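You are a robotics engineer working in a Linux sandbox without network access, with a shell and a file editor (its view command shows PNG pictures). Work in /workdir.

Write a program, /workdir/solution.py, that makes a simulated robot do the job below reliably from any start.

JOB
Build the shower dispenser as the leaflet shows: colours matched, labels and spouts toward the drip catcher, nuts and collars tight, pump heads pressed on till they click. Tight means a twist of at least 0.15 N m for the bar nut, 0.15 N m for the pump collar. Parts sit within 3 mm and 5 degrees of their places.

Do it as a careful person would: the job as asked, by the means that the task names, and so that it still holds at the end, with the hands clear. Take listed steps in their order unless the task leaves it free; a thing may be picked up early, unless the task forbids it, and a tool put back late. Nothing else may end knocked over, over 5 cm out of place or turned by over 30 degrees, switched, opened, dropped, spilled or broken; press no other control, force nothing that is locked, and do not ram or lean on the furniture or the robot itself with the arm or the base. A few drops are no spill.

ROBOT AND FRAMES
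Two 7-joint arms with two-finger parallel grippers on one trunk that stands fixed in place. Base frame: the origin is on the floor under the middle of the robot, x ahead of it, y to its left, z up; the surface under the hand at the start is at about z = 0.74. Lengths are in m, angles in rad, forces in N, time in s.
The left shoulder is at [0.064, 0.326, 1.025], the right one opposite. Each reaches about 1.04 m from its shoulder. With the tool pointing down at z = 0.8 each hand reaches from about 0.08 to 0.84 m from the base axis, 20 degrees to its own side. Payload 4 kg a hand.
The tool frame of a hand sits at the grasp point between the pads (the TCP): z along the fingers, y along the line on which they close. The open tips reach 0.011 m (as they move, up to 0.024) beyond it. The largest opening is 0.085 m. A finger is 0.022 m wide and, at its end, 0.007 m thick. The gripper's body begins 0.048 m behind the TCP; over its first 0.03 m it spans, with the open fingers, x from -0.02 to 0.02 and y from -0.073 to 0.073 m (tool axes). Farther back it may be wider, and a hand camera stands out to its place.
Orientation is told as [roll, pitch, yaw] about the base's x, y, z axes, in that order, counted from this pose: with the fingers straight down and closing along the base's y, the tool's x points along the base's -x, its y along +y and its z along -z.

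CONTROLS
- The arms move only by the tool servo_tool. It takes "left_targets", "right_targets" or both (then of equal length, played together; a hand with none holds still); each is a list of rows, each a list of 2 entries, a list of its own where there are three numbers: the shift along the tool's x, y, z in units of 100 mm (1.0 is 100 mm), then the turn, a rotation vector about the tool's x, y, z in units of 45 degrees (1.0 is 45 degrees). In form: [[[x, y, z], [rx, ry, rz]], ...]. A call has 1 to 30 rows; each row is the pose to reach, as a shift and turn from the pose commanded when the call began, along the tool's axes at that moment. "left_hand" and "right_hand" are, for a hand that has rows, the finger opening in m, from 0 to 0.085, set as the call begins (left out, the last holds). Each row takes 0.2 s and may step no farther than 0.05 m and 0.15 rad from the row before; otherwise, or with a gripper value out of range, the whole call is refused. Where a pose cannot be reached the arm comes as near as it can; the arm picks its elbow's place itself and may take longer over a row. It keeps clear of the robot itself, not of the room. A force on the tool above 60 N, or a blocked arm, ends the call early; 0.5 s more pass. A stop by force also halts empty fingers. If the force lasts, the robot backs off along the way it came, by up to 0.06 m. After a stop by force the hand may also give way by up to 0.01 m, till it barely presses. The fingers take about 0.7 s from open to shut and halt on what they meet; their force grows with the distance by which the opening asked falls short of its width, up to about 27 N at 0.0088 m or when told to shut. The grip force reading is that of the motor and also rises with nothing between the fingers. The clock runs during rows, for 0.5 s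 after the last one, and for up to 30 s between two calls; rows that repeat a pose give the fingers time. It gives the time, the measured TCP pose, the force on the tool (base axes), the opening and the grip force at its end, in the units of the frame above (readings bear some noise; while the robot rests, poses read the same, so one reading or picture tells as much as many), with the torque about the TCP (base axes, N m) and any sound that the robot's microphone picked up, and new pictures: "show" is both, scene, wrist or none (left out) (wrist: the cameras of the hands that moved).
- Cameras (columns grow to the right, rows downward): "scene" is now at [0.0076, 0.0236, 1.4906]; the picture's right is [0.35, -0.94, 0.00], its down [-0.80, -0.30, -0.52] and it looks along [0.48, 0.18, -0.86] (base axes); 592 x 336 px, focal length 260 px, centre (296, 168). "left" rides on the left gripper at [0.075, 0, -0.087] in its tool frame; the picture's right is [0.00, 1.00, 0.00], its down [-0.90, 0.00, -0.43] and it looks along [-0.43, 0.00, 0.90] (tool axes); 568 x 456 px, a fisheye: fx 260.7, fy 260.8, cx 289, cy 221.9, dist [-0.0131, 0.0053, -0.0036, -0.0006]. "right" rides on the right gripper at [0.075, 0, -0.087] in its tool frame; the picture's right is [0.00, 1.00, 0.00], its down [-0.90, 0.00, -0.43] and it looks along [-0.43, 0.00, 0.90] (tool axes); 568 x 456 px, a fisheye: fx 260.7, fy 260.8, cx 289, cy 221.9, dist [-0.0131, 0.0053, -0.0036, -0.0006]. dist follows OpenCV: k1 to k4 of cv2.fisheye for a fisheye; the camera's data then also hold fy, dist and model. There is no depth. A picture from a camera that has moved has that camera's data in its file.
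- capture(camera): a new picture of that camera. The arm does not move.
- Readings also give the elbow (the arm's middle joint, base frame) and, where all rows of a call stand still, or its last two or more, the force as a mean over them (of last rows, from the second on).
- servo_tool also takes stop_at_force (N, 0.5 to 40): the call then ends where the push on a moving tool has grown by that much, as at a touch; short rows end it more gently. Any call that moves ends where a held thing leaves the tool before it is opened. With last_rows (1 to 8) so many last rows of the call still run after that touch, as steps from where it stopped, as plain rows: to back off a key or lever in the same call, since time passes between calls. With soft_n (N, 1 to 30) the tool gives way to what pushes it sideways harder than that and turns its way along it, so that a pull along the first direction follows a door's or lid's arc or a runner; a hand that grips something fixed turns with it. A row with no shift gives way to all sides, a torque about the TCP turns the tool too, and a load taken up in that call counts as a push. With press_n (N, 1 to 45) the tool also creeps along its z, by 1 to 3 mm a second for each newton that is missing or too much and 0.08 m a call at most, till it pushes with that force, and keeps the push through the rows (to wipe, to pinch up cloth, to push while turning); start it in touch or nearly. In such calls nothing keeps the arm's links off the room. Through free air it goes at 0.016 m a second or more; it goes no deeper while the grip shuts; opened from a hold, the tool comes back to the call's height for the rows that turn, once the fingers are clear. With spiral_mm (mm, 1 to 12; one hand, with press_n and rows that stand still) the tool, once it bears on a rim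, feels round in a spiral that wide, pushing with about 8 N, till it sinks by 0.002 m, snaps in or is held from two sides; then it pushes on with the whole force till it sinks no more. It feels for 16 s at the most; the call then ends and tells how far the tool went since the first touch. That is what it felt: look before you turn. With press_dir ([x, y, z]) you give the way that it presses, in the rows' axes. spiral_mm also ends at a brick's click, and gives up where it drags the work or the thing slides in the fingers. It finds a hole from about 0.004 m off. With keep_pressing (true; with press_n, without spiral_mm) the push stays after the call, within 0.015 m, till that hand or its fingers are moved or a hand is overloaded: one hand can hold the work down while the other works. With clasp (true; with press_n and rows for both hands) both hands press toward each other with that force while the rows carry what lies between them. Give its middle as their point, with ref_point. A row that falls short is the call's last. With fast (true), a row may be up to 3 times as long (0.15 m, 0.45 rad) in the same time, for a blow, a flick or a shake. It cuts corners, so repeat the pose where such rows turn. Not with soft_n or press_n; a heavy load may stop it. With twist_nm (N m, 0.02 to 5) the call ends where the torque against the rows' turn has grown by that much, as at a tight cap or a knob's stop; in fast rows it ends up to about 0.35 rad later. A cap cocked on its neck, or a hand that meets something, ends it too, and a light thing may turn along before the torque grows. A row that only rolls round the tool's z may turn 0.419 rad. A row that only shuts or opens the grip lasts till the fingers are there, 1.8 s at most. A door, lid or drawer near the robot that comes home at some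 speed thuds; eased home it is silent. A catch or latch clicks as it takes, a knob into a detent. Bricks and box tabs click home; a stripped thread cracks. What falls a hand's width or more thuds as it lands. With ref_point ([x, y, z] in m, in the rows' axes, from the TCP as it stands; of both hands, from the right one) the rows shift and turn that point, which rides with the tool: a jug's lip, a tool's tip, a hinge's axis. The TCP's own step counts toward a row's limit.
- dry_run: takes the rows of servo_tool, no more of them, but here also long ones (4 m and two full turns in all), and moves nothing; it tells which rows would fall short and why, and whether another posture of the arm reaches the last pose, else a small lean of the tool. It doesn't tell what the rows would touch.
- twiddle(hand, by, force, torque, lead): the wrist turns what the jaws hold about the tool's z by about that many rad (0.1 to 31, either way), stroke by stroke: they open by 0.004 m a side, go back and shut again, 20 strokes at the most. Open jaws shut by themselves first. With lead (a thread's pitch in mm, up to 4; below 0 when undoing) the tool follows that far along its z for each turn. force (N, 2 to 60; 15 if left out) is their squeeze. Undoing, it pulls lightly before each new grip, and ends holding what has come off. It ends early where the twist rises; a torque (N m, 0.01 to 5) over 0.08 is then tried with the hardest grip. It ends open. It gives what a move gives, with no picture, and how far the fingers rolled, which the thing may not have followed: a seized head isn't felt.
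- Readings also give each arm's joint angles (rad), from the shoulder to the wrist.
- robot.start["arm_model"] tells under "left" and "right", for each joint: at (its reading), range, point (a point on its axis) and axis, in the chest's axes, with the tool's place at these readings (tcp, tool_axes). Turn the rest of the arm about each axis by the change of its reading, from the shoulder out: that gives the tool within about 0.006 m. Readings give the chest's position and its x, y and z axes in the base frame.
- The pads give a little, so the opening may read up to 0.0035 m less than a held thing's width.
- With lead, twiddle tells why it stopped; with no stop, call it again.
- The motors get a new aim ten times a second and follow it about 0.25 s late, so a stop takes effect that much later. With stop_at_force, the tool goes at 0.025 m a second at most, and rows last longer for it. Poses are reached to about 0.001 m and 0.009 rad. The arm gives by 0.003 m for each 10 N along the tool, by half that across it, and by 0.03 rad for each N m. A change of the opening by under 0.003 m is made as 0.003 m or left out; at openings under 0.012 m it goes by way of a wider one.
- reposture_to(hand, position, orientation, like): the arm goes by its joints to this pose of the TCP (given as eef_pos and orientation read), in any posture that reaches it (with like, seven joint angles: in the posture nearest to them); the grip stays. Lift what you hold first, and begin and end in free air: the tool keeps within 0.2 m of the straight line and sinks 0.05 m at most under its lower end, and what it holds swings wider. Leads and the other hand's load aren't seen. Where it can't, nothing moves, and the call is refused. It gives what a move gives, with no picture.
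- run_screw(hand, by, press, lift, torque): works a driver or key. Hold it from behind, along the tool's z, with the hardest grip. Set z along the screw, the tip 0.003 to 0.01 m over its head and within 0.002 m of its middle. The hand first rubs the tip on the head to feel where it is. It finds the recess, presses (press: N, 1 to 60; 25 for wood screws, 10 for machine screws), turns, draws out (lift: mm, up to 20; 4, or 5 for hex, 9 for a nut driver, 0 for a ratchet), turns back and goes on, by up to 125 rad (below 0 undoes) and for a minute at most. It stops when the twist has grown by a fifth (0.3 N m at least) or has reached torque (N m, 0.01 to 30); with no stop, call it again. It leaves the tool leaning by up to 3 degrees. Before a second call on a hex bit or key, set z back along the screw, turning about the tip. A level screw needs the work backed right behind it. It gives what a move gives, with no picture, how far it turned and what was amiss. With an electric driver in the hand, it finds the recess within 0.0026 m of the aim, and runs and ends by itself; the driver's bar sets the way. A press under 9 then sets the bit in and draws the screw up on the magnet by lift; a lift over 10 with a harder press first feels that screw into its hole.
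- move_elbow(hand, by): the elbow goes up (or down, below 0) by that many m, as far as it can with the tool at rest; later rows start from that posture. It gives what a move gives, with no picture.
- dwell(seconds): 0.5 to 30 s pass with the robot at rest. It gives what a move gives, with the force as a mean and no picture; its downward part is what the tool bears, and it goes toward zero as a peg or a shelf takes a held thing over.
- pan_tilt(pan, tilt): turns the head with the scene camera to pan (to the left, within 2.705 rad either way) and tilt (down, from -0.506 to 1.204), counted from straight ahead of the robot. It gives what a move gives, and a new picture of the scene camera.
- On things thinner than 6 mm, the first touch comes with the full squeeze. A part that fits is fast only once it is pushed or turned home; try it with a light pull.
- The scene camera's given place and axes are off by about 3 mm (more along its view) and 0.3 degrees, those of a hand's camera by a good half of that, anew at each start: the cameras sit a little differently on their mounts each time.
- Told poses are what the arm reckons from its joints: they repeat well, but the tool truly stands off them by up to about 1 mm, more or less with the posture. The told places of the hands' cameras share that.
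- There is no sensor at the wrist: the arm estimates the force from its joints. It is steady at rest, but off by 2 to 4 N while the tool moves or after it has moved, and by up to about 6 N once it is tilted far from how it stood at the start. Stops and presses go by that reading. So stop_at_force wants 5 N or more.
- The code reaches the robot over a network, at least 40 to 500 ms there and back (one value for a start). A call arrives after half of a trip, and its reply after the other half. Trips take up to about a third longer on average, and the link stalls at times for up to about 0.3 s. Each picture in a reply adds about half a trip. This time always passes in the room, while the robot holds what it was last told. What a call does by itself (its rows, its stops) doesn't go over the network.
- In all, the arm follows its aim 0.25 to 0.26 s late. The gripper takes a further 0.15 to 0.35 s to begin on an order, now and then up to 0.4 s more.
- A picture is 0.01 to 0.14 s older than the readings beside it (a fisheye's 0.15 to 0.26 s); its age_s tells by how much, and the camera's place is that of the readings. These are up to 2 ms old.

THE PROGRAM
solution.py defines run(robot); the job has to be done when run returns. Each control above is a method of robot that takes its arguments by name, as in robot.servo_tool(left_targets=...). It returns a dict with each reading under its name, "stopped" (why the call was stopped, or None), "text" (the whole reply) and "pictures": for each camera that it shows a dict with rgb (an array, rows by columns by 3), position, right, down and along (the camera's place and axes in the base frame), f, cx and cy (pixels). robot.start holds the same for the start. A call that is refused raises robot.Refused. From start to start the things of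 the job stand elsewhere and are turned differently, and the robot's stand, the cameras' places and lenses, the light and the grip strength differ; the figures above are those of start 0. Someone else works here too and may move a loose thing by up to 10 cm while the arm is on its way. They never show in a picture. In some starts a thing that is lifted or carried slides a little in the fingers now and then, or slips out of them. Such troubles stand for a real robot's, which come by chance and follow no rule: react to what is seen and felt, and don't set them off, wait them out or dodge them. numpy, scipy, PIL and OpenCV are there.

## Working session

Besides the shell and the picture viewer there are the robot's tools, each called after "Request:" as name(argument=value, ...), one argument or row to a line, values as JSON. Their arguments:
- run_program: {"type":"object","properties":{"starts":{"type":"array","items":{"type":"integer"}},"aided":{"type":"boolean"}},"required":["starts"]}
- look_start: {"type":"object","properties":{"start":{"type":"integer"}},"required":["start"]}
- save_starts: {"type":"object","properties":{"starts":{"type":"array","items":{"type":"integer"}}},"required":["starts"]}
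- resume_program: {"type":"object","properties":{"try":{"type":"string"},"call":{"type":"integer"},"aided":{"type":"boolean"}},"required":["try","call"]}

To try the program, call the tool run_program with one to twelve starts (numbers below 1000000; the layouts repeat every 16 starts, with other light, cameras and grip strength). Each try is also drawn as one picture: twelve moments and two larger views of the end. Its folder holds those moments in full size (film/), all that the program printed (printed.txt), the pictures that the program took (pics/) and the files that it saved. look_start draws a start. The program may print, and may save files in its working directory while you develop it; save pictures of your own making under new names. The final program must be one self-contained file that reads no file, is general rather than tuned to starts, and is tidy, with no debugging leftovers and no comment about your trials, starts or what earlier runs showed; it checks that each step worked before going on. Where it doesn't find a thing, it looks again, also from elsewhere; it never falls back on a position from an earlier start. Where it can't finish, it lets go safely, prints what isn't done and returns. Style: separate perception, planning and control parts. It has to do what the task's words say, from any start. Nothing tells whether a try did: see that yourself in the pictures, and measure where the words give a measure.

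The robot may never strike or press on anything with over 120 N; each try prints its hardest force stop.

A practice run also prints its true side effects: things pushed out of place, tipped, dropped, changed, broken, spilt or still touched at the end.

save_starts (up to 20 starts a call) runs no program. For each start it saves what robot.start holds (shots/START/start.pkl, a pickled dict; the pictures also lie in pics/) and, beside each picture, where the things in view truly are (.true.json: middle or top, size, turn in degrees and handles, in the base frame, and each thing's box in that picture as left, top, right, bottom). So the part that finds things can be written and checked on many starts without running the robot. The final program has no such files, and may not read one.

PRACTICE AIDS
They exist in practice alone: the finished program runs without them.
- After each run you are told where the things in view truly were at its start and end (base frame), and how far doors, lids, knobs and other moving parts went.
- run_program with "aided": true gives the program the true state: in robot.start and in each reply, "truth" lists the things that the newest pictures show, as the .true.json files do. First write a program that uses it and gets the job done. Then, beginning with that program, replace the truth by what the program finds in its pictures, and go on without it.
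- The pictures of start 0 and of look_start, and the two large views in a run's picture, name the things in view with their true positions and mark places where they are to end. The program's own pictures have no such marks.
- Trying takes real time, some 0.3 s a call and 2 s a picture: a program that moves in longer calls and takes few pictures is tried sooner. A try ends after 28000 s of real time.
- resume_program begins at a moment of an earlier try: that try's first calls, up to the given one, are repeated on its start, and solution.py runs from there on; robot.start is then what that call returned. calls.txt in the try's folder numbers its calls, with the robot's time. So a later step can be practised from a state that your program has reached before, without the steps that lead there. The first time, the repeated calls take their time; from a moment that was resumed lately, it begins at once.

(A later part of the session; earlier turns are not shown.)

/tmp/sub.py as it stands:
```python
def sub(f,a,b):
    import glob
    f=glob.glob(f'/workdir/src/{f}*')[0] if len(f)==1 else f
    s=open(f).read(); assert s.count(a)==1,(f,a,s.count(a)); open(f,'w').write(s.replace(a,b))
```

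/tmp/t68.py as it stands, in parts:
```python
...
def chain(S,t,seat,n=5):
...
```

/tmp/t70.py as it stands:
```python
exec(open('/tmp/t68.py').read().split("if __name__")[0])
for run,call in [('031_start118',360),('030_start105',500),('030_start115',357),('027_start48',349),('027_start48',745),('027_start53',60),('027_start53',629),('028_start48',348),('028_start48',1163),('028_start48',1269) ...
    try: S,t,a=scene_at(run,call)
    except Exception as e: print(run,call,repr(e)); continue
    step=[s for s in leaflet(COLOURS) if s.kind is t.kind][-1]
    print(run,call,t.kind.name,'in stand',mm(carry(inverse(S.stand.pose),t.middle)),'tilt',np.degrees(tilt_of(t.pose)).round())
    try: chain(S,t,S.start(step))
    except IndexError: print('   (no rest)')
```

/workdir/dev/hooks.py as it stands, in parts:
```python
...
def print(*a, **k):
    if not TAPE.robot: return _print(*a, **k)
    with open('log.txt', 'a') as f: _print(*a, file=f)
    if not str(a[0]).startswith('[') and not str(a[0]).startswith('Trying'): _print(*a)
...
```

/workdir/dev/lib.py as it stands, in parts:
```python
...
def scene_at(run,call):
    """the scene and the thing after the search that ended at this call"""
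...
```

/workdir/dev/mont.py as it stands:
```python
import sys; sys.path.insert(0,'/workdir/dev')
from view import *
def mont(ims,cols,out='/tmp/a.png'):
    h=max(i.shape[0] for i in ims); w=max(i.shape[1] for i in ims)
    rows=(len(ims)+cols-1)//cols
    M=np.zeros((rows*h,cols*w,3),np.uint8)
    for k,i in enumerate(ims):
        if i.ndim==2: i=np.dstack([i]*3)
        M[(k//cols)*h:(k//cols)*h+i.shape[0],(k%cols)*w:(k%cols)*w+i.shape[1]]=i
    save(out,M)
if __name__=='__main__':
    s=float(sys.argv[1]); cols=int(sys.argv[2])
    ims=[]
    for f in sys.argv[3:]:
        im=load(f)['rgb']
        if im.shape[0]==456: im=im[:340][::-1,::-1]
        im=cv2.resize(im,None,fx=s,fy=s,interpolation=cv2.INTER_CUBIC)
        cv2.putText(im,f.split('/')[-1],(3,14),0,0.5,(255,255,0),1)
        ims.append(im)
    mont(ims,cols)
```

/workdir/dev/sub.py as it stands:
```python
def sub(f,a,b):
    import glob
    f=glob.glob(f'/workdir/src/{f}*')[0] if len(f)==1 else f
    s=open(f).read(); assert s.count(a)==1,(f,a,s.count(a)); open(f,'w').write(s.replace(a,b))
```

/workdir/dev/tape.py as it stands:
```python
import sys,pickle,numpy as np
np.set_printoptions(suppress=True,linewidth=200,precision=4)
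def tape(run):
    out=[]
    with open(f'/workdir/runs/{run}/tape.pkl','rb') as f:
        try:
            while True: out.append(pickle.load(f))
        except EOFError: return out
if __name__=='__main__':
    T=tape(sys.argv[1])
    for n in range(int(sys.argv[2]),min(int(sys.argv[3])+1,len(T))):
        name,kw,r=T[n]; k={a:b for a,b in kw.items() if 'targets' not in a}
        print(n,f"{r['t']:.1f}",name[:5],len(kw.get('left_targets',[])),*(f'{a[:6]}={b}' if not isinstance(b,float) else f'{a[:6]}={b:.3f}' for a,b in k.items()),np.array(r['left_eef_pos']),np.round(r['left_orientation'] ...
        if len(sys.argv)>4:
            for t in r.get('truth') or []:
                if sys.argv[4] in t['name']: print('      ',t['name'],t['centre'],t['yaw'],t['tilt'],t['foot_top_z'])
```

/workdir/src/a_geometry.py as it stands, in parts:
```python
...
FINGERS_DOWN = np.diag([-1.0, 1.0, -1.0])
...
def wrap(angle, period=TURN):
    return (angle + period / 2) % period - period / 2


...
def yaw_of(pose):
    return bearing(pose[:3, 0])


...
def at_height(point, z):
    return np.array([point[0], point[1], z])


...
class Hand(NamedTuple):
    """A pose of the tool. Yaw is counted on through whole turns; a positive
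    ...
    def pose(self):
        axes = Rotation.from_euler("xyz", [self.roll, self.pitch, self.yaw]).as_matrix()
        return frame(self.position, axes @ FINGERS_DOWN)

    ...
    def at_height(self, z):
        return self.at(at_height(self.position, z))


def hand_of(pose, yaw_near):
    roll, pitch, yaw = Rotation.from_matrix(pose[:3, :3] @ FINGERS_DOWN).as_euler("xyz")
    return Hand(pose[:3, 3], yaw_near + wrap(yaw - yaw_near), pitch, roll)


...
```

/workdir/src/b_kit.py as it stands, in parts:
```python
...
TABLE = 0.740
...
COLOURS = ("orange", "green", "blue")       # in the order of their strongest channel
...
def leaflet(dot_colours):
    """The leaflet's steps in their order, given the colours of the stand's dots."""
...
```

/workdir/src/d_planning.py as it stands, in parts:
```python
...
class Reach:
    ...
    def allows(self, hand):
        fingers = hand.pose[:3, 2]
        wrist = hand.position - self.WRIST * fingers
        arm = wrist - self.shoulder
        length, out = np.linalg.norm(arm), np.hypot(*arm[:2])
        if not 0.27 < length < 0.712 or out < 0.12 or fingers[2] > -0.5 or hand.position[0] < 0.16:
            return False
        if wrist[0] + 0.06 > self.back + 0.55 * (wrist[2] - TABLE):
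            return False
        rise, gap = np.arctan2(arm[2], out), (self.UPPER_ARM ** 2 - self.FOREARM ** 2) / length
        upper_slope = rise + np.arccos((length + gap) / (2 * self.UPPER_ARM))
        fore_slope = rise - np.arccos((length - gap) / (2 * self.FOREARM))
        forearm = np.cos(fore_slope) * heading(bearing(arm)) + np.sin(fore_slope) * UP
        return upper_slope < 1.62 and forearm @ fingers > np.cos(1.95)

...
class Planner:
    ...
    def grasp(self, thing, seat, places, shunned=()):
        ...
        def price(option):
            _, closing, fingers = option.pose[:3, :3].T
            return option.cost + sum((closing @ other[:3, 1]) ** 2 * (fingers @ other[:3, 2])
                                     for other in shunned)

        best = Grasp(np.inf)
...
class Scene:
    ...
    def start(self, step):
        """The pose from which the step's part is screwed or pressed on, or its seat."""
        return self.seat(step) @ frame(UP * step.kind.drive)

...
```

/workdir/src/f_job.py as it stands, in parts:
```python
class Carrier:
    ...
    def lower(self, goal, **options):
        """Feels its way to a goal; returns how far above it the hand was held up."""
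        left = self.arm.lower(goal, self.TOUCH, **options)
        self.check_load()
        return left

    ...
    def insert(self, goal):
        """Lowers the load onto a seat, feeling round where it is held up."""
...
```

```bash
cd /workdir && cat > /tmp/e.py <<'E'
from sub import sub
sub('d','''        if wrist[0] + 0.06 > self.back + 0.55 * (wrist[2] - TABLE):
            return False
''','''        if (wrist[0] + 0.06 > self.back + 0.55 * (wrist[2] - TABLE)
                or np.linalg.norm(wrist - self.shoulder * (1, -1, 1)) < 0.17):     # the other shoulder
            return False
''')
sub('d','''            return option.cost + sum((closing @ other[:3, 1]) ** 2 * (fingers @ other[:3, 2])
                                     for other in shunned)
''','''            failures = sum((closing @ other[:3, 1]) ** 2 * (fingers @ other[:3, 2]) for other in shunned)
            return option.cost + failures * max(failures / 2, 1)
''')
E
dev/py /tmp/e.py; cat /tmp/t68.py | head -50; dev/rs 032_start137 200 | head -30; python3 dev/tape.py 032_start137 36 80 catcher | cut -c1-190
```

```text
from lib import *
def chain(S,t,seat,n=5):
    for k in range(n):
        t0=time.time(); P=S.planner(but=t); g=P.grasp(t,seat,S.places(but=t))
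        if not g.load: print('   none'); return
        h=S.reach.hand(g.pose); c=inverse(g.load.in_tool)
        msg=f'   cost {g.cost:.1f} span {g.load.span:.3f} slack {g.opening-g.load.span:.3f} pitch {h.pitch:.2f} roll {h.roll:.2f} closing {c[:3,1].round(2)} tips {mm(carry(c,(0,0,tip_reach(g.load.span))))} {time.time()-t0:.0f}s'
        if np.isfinite(P.seating(g.load,seat)[0]): print(msg,'SEAT'); return
        cost,pose=P.landing(g.load,S.places(but=t)); h2=S.reach.hand(pose@inverse(g.load.in_tool))
        print(msg,'-> up',pose[2,:3].round(2),'at',carry(pose,t.shape.middle).round(3),f'pitch {h2.pitch:.2f} foot {carry(pose,t.shape.hull)[:,2].min():.4f}')
        t.pose,t.fallen=list(rests_near(t.kind,pose,P.relief))[0] if pose[2,2]<.9 else (resting_as(levels(t.kind)[1 if t.kind is HEADS else 0],pose),False)
if __name__=='__main__':
  for run,call in [('029_start102',462),('029_start108',488),('029_start108',517),('029_start108',547),('029_start105',173)]:
    S,t,a=scene_at(run,call); print(run,call)
    if t.kind is NUTS: t.pose=frame(at_height(t.position,TRAY+.013),turned([np.pi,0,0])); t.fallen=True
    else: t.pose=list(rests_near(t.kind,t.pose,S.planner(but=t).relief))[0][0]
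    step=leaflet(COLOURS)[18 if t.kind is HEADS else 6]
    chain(S,t,S.start(step))
[44] sits False [4. 1.9 3.6] [ 2.5 -1.7 0.1]
TA the drip catcher doesn't sit right.
[62] ~ servo_tool None stopped in row 2 (left hand): it sank and bears again, or is held from two sides; the commanded pose is now the measured one 1.0
[62] ~spiral [-0.000, 0.001, 0.000]
TA the drip catcher doesn't go onto its seat.
[72] ~ servo_tool None stopped in row 2 (left hand): it sank and bears again, or is held from two sides; the commanded pose is now the measured one 0.7
[72] ~spiral [-0.000, 0.001, 0.000]
TA the drip catcher doesn't go onto its seat.
[79] put down at [0.420 0.283 0.755] tilt 3 pitch -0.03 F [ 0.2 -1.1 0.3]
[186] ~spiral [-0.001, 0.000, -0.005]
TA the nut isn't where it was.
[484] END
36 138.3 servo 27 stop_a=6.000 [0.4482 0.3205 0.8173] [ 0.   -2.24] w 0.034 F [ 0.9 -0.9  0.2]  
       drip catcher [0.419, 0.286, 0.791] -128.0 3 [0.776, 0.805]
37 139.6 servo 3 show=wrist [0.4484 0.3206 0.8176] [ 0.   -2.24] w 0.034 F [ 0.9 -0.9  0.2]  
       drip catcher [0.42, 0.286, 0.791] -128.0 3 [0.776, 0.806]
38 140.6 servo 1 [0.4476 0.3205 0.7978] [ 0.   -2.24] w 0.034 F [1.2 0.6 1.3]  
       drip catcher [0.419, 0.286, 0.771] -128.0 3 [0.757, 0.786]
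39 142.7 servo 7 stop_a=6.000 [0.4482 0.321  0.7901] [-0.   -2.24] w 0.034 F [2.2 2.2 1.3]  row 7 : the force on the tool changed by as much
       drip catcher [0.419, 0.286, 0.766] -128.0 0 [0.757, 0.776]
40 144.3 servo 4 stop_a=6.000 [0.4466 0.3195 0.7862] [-0.01 -2.24] w 0.034 F [-0.6  0.1  0.7]  row 4 : the force on the tool changed by as much
       drip catcher [0.418, 0.285, 0.764] -128.0 2 [0.752, 0.776]
41 145.6 servo 2 stop_a=6.000 [0.4465 0.3197 0.7863] [-0.01 -2.24] w 0.034 F [0.  0.1 1.4]  row 2 : the force on the tool changed by as much
       drip catcher [0.418, 0.285, 0.764] -128.0 2 [0.752, 0.776]
42 147.7 servo 5 left_h=0.042 [0.4474 0.32   0.7866] [ 0.   -2.24] w 0.042 F [ 0.4 -0.4  0. ]  
       drip catcher [0.418, 0.285, 0.764] -128.0 2 [0.752, 0.776]
43 149.7 servo 6 show=wrist [0.447  0.319  0.9219] [ 0.01 -2.24] w 0.042 F [ 0.6 -0.6  0.5]  
       drip catcher [0.418, 0.285, 0.764] -128.0 2 [0.752, 0.776]
44 151.8 servo 6 show=wrist [0.3278 0.2652 0.912 ] [ 0.   -2.24] w 0.042 F [0.3 0.2 0.3]  
       drip catcher [0.418, 0.285, 0.764] -128.0 2 [0.752, 0.776]
45 154.9 servo 10 show=wrist left_h=0.046 [0.3459 0.2931 0.9118] [0.   3.01] w 0.046 F [ 0.1 -0.4  0.4]  
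       drip catcher [0.418, 0.285, 0.764] -128.0 2 [0.752, 0.776]
46 158.0 servo 9 left_h=0.046 [0.42   0.2847 0.9131] [-0.03 -2.24] w 0.046 F [-0.6 -1.  -0.3]  
       drip catcher [0.418, 0.285, 0.764] -128.0 2 [0.752, 0.776]
47 163.9 servo 26 stop_a=6.000 [0.4193 0.2847 0.8121] [-0.03 -2.24] w 0.046 F [-0.5 -1.   0.3]  
       drip catcher [0.418, 0.285, 0.764] -128.0 2 [0.752, 0.776]
48 165.2 servo 3 show=wrist [0.4197 0.2848 0.8125] [-0.03 -2.24] w 0.046 F [-0.5 -1.   0.2]  
       drip catcher [0.418, 0.285, 0.764] -128.0 2 [0.752, 0.776]
49 166.4 servo 1 [0.4196 0.2848 0.8124] [-0.03 -2.24] w 0.046 F [-0.5 -1.1  0.2]  
       drip catcher [0.418, 0.285, 0.764] -128.0 2 [0.752, 0.776]
50 168.5 servo 7 stop_a=6.000 [0.4199 0.2852 0.7881] [-0.03 -2.24] w 0.046 F [ 0.  -0.4 -0.6]  
       drip catcher [0.418, 0.285, 0.764] -128.0 2 [0.752, 0.776]
51 170.8 servo 5 left_h=0.000 [0.4189 0.2856 0.7885] [-0.03 -2.24] w 0.034 F [-1.2  2.   0.4]  
       drip catcher [0.418, 0.285, 0.764] -128.0 2 [0.753, 0.776]
52 172.7 servo 4 [0.4192 0.2847 0.9265] [-0.02 -2.24] w 0.034 F [ 0.  -0.1 -0.8]  
       drip catcher [0.418, 0.284, 0.902] -128.0 1 [0.891, 0.914]
53 173.9 servo 2 [0.3748 0.2292 0.9263] [ 0.   -2.23] w 0.034 F [ 1.3 -0.1  0.1]  
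       drip catcher [0.373, 0.229, 0.902] -128.0 2 [0.892, 0.912]
54 174.8 servo 1 stop_a=6.000 [0.3751 0.2285 0.9236] [ 0.   -2.23] w 0.034 F [ 0.6 -0.4  0. ]  
       drip catcher [0.374, 0.228, 0.899] -128.0 2 [0.889, 0.909]
55 176.1 servo 3 show=wrist [0.3751 0.2285 0.9237] [ 0.   -2.23] w 0.034 F [ 0.6 -0.3  0.1]  
       drip catcher [0.374, 0.228, 0.899] -128.0 2 [0.89, 0.909]
56 177.4 servo 2 [0.4218 0.2877 0.9231] [-0.   -2.23] w 0.034 F [ 1.5 -0.2 -1.8]  
       drip catcher [0.42, 0.288, 0.899] -128.0 2 [0.889, 0.909]
57 183.5 servo 27 stop_a=6.000 [0.4219 0.2873 0.8185] [-0.   -2.24] w 0.034 F [ 0.5 -0.5  0.5]  
       drip catcher [0.42, 0.288, 0.794] -128.0 2 [0.784, 0.804]
58 184.8 servo 3 show=wrist [0.422  0.2874 0.8186] [-0.   -2.23] w 0.034 F [ 0.4 -0.4  0.6]  
       drip catcher [0.421, 0.288, 0.794] -128.0 2 [0.784, 0.804]
59 185.9 servo 1 [0.4206 0.2873 0.7979] [-0.   -2.24] w 0.034 F [ 0.5 -0.5 -0.6]  
       drip catcher [0.419, 0.287, 0.774] -128.0 2 [0.764, 0.783]
60 187.8 servo 6 stop_a=6.000 [0.4204 0.2869 0.788 ] [ 0.   -2.24] w 0.034 F [-0.2 -0.5  1.7]  row 6 : the force on the tool changed by as much
       drip catcher [0.419, 0.287, 0.761] -128.0 0 [0.752, 0.77]
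61 189.0 servo 2 stop_a=6.000 [0.4206 0.287  0.7878] [ 0.   -2.24] w 0.034 F [ 0.3 -0.3  1.4]  row 2 : the force on the tool changed by as much
       drip catcher [0.42, 0.287, 0.761] -128.0 0 [0.752, 0.77]
62 196.8 servo 2 press_=8 spiral=2.500 press_=[np.float64(0.0007533591690502016), np.float64(0.0), np.float64(0.9999997162249409)] [0.4204 0.2886 0.7879] [ 0.   -2.22] w 0.0344 F [0.6 0.2 1.
       drip catcher [0.419, 0.289, 0.761] -128.0 1 [0.752, 0.771]
63 198.1 servo 2 stop_a=6.000 [0.4205 0.2885 0.7878] [ 0.   -2.22] w 0.0344 F [0.8 0.1 1.3]  row 2 : the force on the tool changed by as much
       drip catcher [0.42, 0.289, 0.761] -128.0 1 [0.752, 0.77]
64 199.9 servo 4 [0.4196 0.2883 0.9241] [ 0.   -2.21] w 0.0344 F [ 0.3  0.4 -0.1]  
       drip catcher [0.419, 0.288, 0.897] -128.0 1 [0.888, 0.907]
65 201.4 servo 4 show=wrist [0.3752 0.228  0.9229] [-0.   -2.24] w 0.0344 F [-0.1  0.6 -0.5]  
       drip catcher [0.374, 0.228, 0.896] -129.0 0 [0.886, 0.906]
66 202.8 servo 2 [0.4221 0.2878 0.9231] [-0.   -2.24] w 0.0344 F [ 1.3 -1.   0.3]  
       drip catcher [0.421, 0.287, 0.896] -129.0 1 [0.886, 0.906]
67 208.8 servo 27 stop_a=6.000 [0.4209 0.2869 0.8173] [ 0.   -2.24] w 0.0344 F [ 0.4 -0.4  0. ]  
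       drip catcher [0.42, 0.287, 0.791] -129.0 0 [0.782, 0.8]
68 210.2 servo 3 show=wrist [0.4211 0.287  0.8176] [ 0.   -2.24] w 0.0344 F [ 0.4 -0.5 -0.1]  
       drip catcher [0.42, 0.287, 0.791] -129.0 0 [0.782, 0.8]
69 211.3 servo 1 [0.421  0.2867 0.7975] [ 0.   -2.24] w 0.0344 F [-0.5 -1.4 -0.9]  
       drip catcher [0.42, 0.287, 0.771] -129.0 0 [0.762, 0.78]
70 213.3 servo 6 stop_a=6.000 [0.4207 0.2872 0.7876] [-0.   -2.23] w 0.034 F [-0.3 -0.3  0.2]  row 6 : the force on the tool changed by as much
       drip catcher [0.419, 0.287, 0.761] -128.0 0 [0.752, 0.77]
71 214.5 servo 2 stop_a=6.000 [0.4206 0.2872 0.7876] [-0.   -2.23] w 0.034 F [-0.4 -0.3  0.6]  row 2 : the force on the tool changed by as much
       drip catcher [0.419, 0.287, 0.761] -128.0 0 [0.752, 0.77]
72 222.3 servo 2 press_=8 spiral=2.500 press_=[np.float64(0.0007533591690499795), np.float64(0.0), np.float64(0.999999716224941)] [0.4204 0.2888 0.7878] [-0.   -2.23] w 0.034 F [ 0.  -0.7  0
       drip catcher [0.419, 0.289, 0.761] -128.0 1 [0.752, 0.77]
73 223.6 servo 2 stop_a=6.000 [0.4205 0.2887 0.7878] [-0.   -2.23] w 0.034 F [ 0.  -0.3  1.2]  row 2 : the force on the tool changed by as much
       drip catcher [0.419, 0.289, 0.761] -128.0 1 [0.752, 0.77]
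74 225.1 servo 4 [0.4203 0.2894 0.9265] [ 0.   -2.22] w 0.034 F [-0.4  0.5 -0.9]  
       drip catcher [0.419, 0.289, 0.9] -128.0 1 [0.89, 0.909]
75 226.0 servo 1 [0.4199 0.2849 0.9264] [-0.03 -2.23] w 0.034 F [-0.5  0.  -0.2]  
       drip catcher [0.419, 0.283, 0.9] -128.0 3 [0.887, 0.913]
76 232.5 servo 29 stop_a=6.000 [0.4201 0.2848 0.8134] [-0.03 -2.24] w 0.034 F [-0.5 -0.1  0. ]  
       drip catcher [0.419, 0.283, 0.787] -128.0 3 [0.774, 0.8]
77 234.8 servo 9 stop_a=6.000 [0.4204 0.2847 0.7937] [-0.02 -2.23] w 0.034 F [-0.4 -1.2  1.4]  row 8 : the force on the tool changed by as much
       drip catcher [0.42, 0.284, 0.767] -128.0 2 [0.757, 0.778]
78 235.9 servo 4 stop_a=6.000 [0.4207 0.2845 0.7935] [-0.02 -2.23] w 0.034 F [-0.2 -1.2  0.2]  row 2 : the force on the tool changed by as much
       drip catcher [0.42, 0.284, 0.767] -128.0 2 [0.757, 0.777]
79 238.0 servo 5 left_h=0.042 [0.4202 0.2847 0.7934] [-0.03 -2.23] w 0.042 F [ 0.2 -1.1  0.3]  
       drip catcher [0.42, 0.283, 0.767] -128.0 0 [0.758, 0.776]
80 239.8 servo 4 [0.4202 0.2845 0.9139] [-0.03 -2.23] w 0.042 F [-0.9 -0.2  0.2]  
       drip catcher [0.42, 0.283, 0.767] -128.0 0 [0.758, 0.776]
```

```bash
cd /workdir && cat > /tmp/e.py <<'E'
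from sub import sub
sub('f','''            if self.lower(self.arm.commanded.at_height(floor), step=0.0025) - 0.002 > kind.caught:
                raise''','''            if self.lower(self.arm.commanded.at_height(floor), step=0.0025) - 0.003 > kind.caught:
                raise''')
E
dev/py /tmp/e.py; cat > /tmp/x.py <<'E'
from lib import *
sys.path.insert(0,'/tmp')
from t68 import chain
S,t,a=scene_at('032_start136',221)
chain(S,t,S.start(leaflet(COLOURS)[6]))
E
dev/py /tmp/x.py; (dev/py /tmp/t70.py 0 > /tmp/o0 & dev/py /tmp/t70.py 1 > /tmp/o1; wait; cat /tmp/o0 /tmp/o1 | cut -c1-150 | grep -c SEAT; cat /tmp/o0 /tmp/o1 | grep -B3 none | cut -c1-150)
```

```text
   cost 21.3 span 0.024 slack 0.020 pitch 0.00 roll 0.00 closing [ 1. -0. -0.] tips [ 0.  -7.4  8. ] 6s -> up [0. 1. 0.] at [0.339 0.68  0.753] pitch -0.00 foot 0.7410
   cost 12.6 span 0.024 slack 0.020 pitch 1.00 roll 0.00 closing [ 1. -0. -0.] tips [-0.  -1.1  3.7] 8s -> up [ 0. -0.  1.] at [0.455 0.556 0.754] pitch -0.57 foot 0.7472
   cost 0.1 span 0.024 slack 0.012 pitch 0.00 roll 0.00 closing [ 1. -0. -0.] tips [0.  0.  1.5] 1s SEAT
10
   cost 22.5 span 0.016 slack 0.020 pitch 0.30 roll -0.01 closing [-1.  0. -0.] tips [ 0.  -7.1 87.1] 7s -> up [ 0.  1. -0.] at [0.55  0.635 0.757] pi
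   cost 1.9 span 0.012 slack 0.020 pitch 1.00 roll 0.00 closing [ 1.  0. -0.] tips [ -0.   -2.5 110.7] 3s SEAT
030_start115 357 pump head in stand [ 10.  -48.7  21. ] tilt 64.0
   none
--
   cost 13.4 span 0.064 slack 0.020 pitch 0.87 roll 0.00 closing [ 0.16 -0.99 -0.  ] tips [  1.6 -19.9   8.6] 10s -> up [ 0. -0.  1.] at [0.416 0.653 
   cost 0.3 span 0.025 slack 0.012 pitch -0.30 roll 0.00 closing [-1.  0. -0.] tips [ 0.   0.  10.5] 0s SEAT
028_start56 170 nut in stand [ 72.5   0.1 136.5] tilt 161.0
   none
--
   cost 13.3 span 0.064 slack 0.020 pitch 1.00 roll -0.00 closing [ 0.16 -0.99  0.  ] tips [  1.7 -19.9   7.7] 8s -> up [-0.  0.  1.] at [0.465 0.586 
   cost 0.5 span 0.025 slack 0.012 pitch 0.30 roll 0.00 closing [ 1.  0. -0.] tips [ 0.   0.  10.5] 0s SEAT
029_start108 917 pump head in stand [-313.6  -98.6   16.6] tilt 89.0
   none
--
   cost 13.5 span 0.064 slack 0.020 pitch 0.87 roll 0.00 closing [ 0.16 -0.99 -0.  ] tips [ -0.1 -20.2   8.6] 9s -> up [ 0. -0.  1.] at [0.509 0.509 0
   cost 0.3 span 0.025 slack 0.012 pitch -0.30 roll 0.00 closing [-1.  0. -0.] tips [ 0.   0.  10.5] 0s SEAT
030_start105 500 pump head in stand [ 86.8 -58.8  26.6] tilt 171.0
   none
--
   cost 12.3 span 0.050 slack 0.020 pitch -0.58 roll 0.00 closing [-1.  0.  0.] tips [ 0.  -9.1 61.8] 2s -> up [0. 0. 1.] at [0.461 0.485 0.809] pitch
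   cost 0.0 span 0.050 slack 0.012 pitch 0.00 roll 0.00 closing [-0. -1. -0.] tips [ 0.  0. 71.] 0s SEAT
027_start53 60 drip catcher in stand [  1.1 -61.1  10.6] tilt 168.0
   none
--
   cost 13.3 span 0.064 slack 0.020 pitch 1.00 roll 0.00 closing [0.16 0.99 0.  ] tips [ -1.7 -19.9   7.7] 9s -> up [-0. -0.  1.] at [0.461 0.611 0.75
   cost 0.4 span 0.025 slack 0.012 pitch -0.30 roll 0.00 closing [-1.  0. -0.] tips [ 0.   0.  10.5] 0s SEAT
028_start57 757 collar in stand [89.1 45.3  9. ] tilt 0.0
   none
029_start108 651 pump head in stand [ 24.5 -80.7   0.1] tilt 81.0
   none/workdir/src/d_planning.py:209: UserWarning: Gimbal lock detected. Setting third angle to zero since it is not possible to uniquely determine all angles.
  costs = [self.cost(self.reach.hand(pose @ inverse(load.in_tool)), load, LEAVING) for pose in poses]
/workdir/src/d_planning.py:209: UserWarning: Gimbal lock detected. Setting third angle to zero since it is not possible to uniquely determine all angles.
  costs = [self.cost(self.reach.hand(pose @ inverse(load.in_tool)), load, LEAVING) for pose in poses]
```

```bash
cd /workdir && sed -n 1,125p src/a_geometry.py
```

```text
"""Builds the shower dispenser with the left arm, guided by its hand camera.

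Sections: geometry, the kit, perception, planning, control, the job.
Lengths are in m, angles in rad, forces in N; poses are 4 x 4 matrices.
"""
from contextlib import suppress
from dataclasses import dataclass
from functools import cached_property, lru_cache
from itertools import product
from typing import NamedTuple

import cv2
import numpy as np
from scipy.fft import fft2, ifft2
from scipy.optimize import least_squares
from scipy.spatial.transform import Rotation

# =============================================================================
# Geometry
# =============================================================================

UP = np.array([0.0, 0.0, 1.0])
FINGERS_DOWN = np.diag([-1.0, 1.0, -1.0])
TURN = 2 * np.pi


def wrap(angle, period=TURN):
    return (angle + period / 2) % period - period / 2


def heading(yaw):
    return np.array([np.cos(yaw), np.sin(yaw), 0.0])


def bearing(vector):
    return np.arctan2(vector[1], vector[0])


def turned(rotation_vector):
    return Rotation.from_rotvec(rotation_vector).as_matrix()


def turn_of(matrix):
    return Rotation.from_matrix(matrix).as_rotvec()


def frame(position=(0, 0, 0), axes=np.eye(3)):
    pose = np.eye(4)
    pose[:3, :3], pose[:3, 3] = axes, position
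    return pose


def upright(position, yaw=0.0):
    return frame(position, turned(UP * yaw))


def inverse(pose):
    return np.linalg.inv(pose)


def carry(pose, points):
    """Points given in a frame, expressed in the frame's parent."""
    return np.asarray(points) @ pose[:3, :3].T + pose[:3, 3]


def nudged(pose, twist):
    """The pose shifted by twist[:3] and turned about its origin by twist[3:]."""
    return frame(pose[:3, 3] + twist[:3], turned(twist[3:]) @ pose[:3, :3])


def yaw_of(pose):
    return bearing(pose[:3, 0])


def tilt_of(pose):
    return np.arccos(np.clip(pose[2, 2], -1, 1))


def at_height(point, z):
    return np.array([point[0], point[1], z])


def spacing(a, b):
    """Horizontal distance between two points."""
    return np.hypot(a[0] - b[0], a[1] - b[1])


class Hand(NamedTuple):
    """A pose of the tool. Yaw is counted on through whole turns; a positive
    pitch leans the wrist away from the camera's side, about the closing axis."""
    position: np.ndarray
    yaw: float
    pitch: float = 0.0
    roll: float = 0.0

    @property
    def pose(self):
        axes = Rotation.from_euler("xyz", [self.roll, self.pitch, self.yaw]).as_matrix()
        return frame(self.position, axes @ FINGERS_DOWN)

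    def at(self, position):
        return self._replace(position=np.asarray(position, float))

    def raised(self, by):
        return self.at(self.position + UP * by)

    def at_height(self, z):
        return self.at(at_height(self.position, z))


def hand_of(pose, yaw_near):
    roll, pitch, yaw = Rotation.from_matrix(pose[:3, :3] @ FINGERS_DOWN).as_euler("xyz")
    return Hand(pose[:3, 3], yaw_near + wrap(yaw - yaw_near), pitch, roll)


class Block(NamedTuple):
    """An upright prism with a rounded rectangle for its outline."""
    length: float
    width: float
    bottom: float
    top: float
    corner: float = 0.0
    x: float = 0.0
    y: float = 0.0
    holes: tuple = ()       # (offset along x, radius) of round holes through it
```

```bash
cd /workdir && cat > /tmp/e.py <<'E'
from sub import sub
sub('a','''    roll, pitch, yaw = Rotation.from_matrix(pose[:3, :3] @ FINGERS_DOWN).as_euler("xyz")
    return Hand(pose[:3, 3], yaw_near + wrap(yaw - yaw_near), pitch, roll)
''','''    axes = pose[:3, :3] @ FINGERS_DOWN
    pitch, roll = -np.arcsin(np.clip(axes[2, 0], -1, 1)), np.arctan2(axes[2, 1], axes[2, 2])
    return Hand(pose[:3, 3], yaw_near + wrap(yaw_of(axes) - yaw_near), pitch, roll)
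''')
E
dev/py /tmp/e.py; cat > /tmp/x.py <<'E'
from lib import *
r=np.random.default_rng(0); m=0
for _ in range(1000):
    h=Hand(r.normal(size=3),r.uniform(-6,6),r.uniform(-1.5,1.5),r.uniform(-3,3)); g=hand_of(h.pose,h.yaw+.5); m=max(m,np.abs(np.subtract(h[1:],g[1:])).max())
print(m)
E
dev/py /tmp/x.py; dev/build
```

```text
3.774758283725532e-15
```

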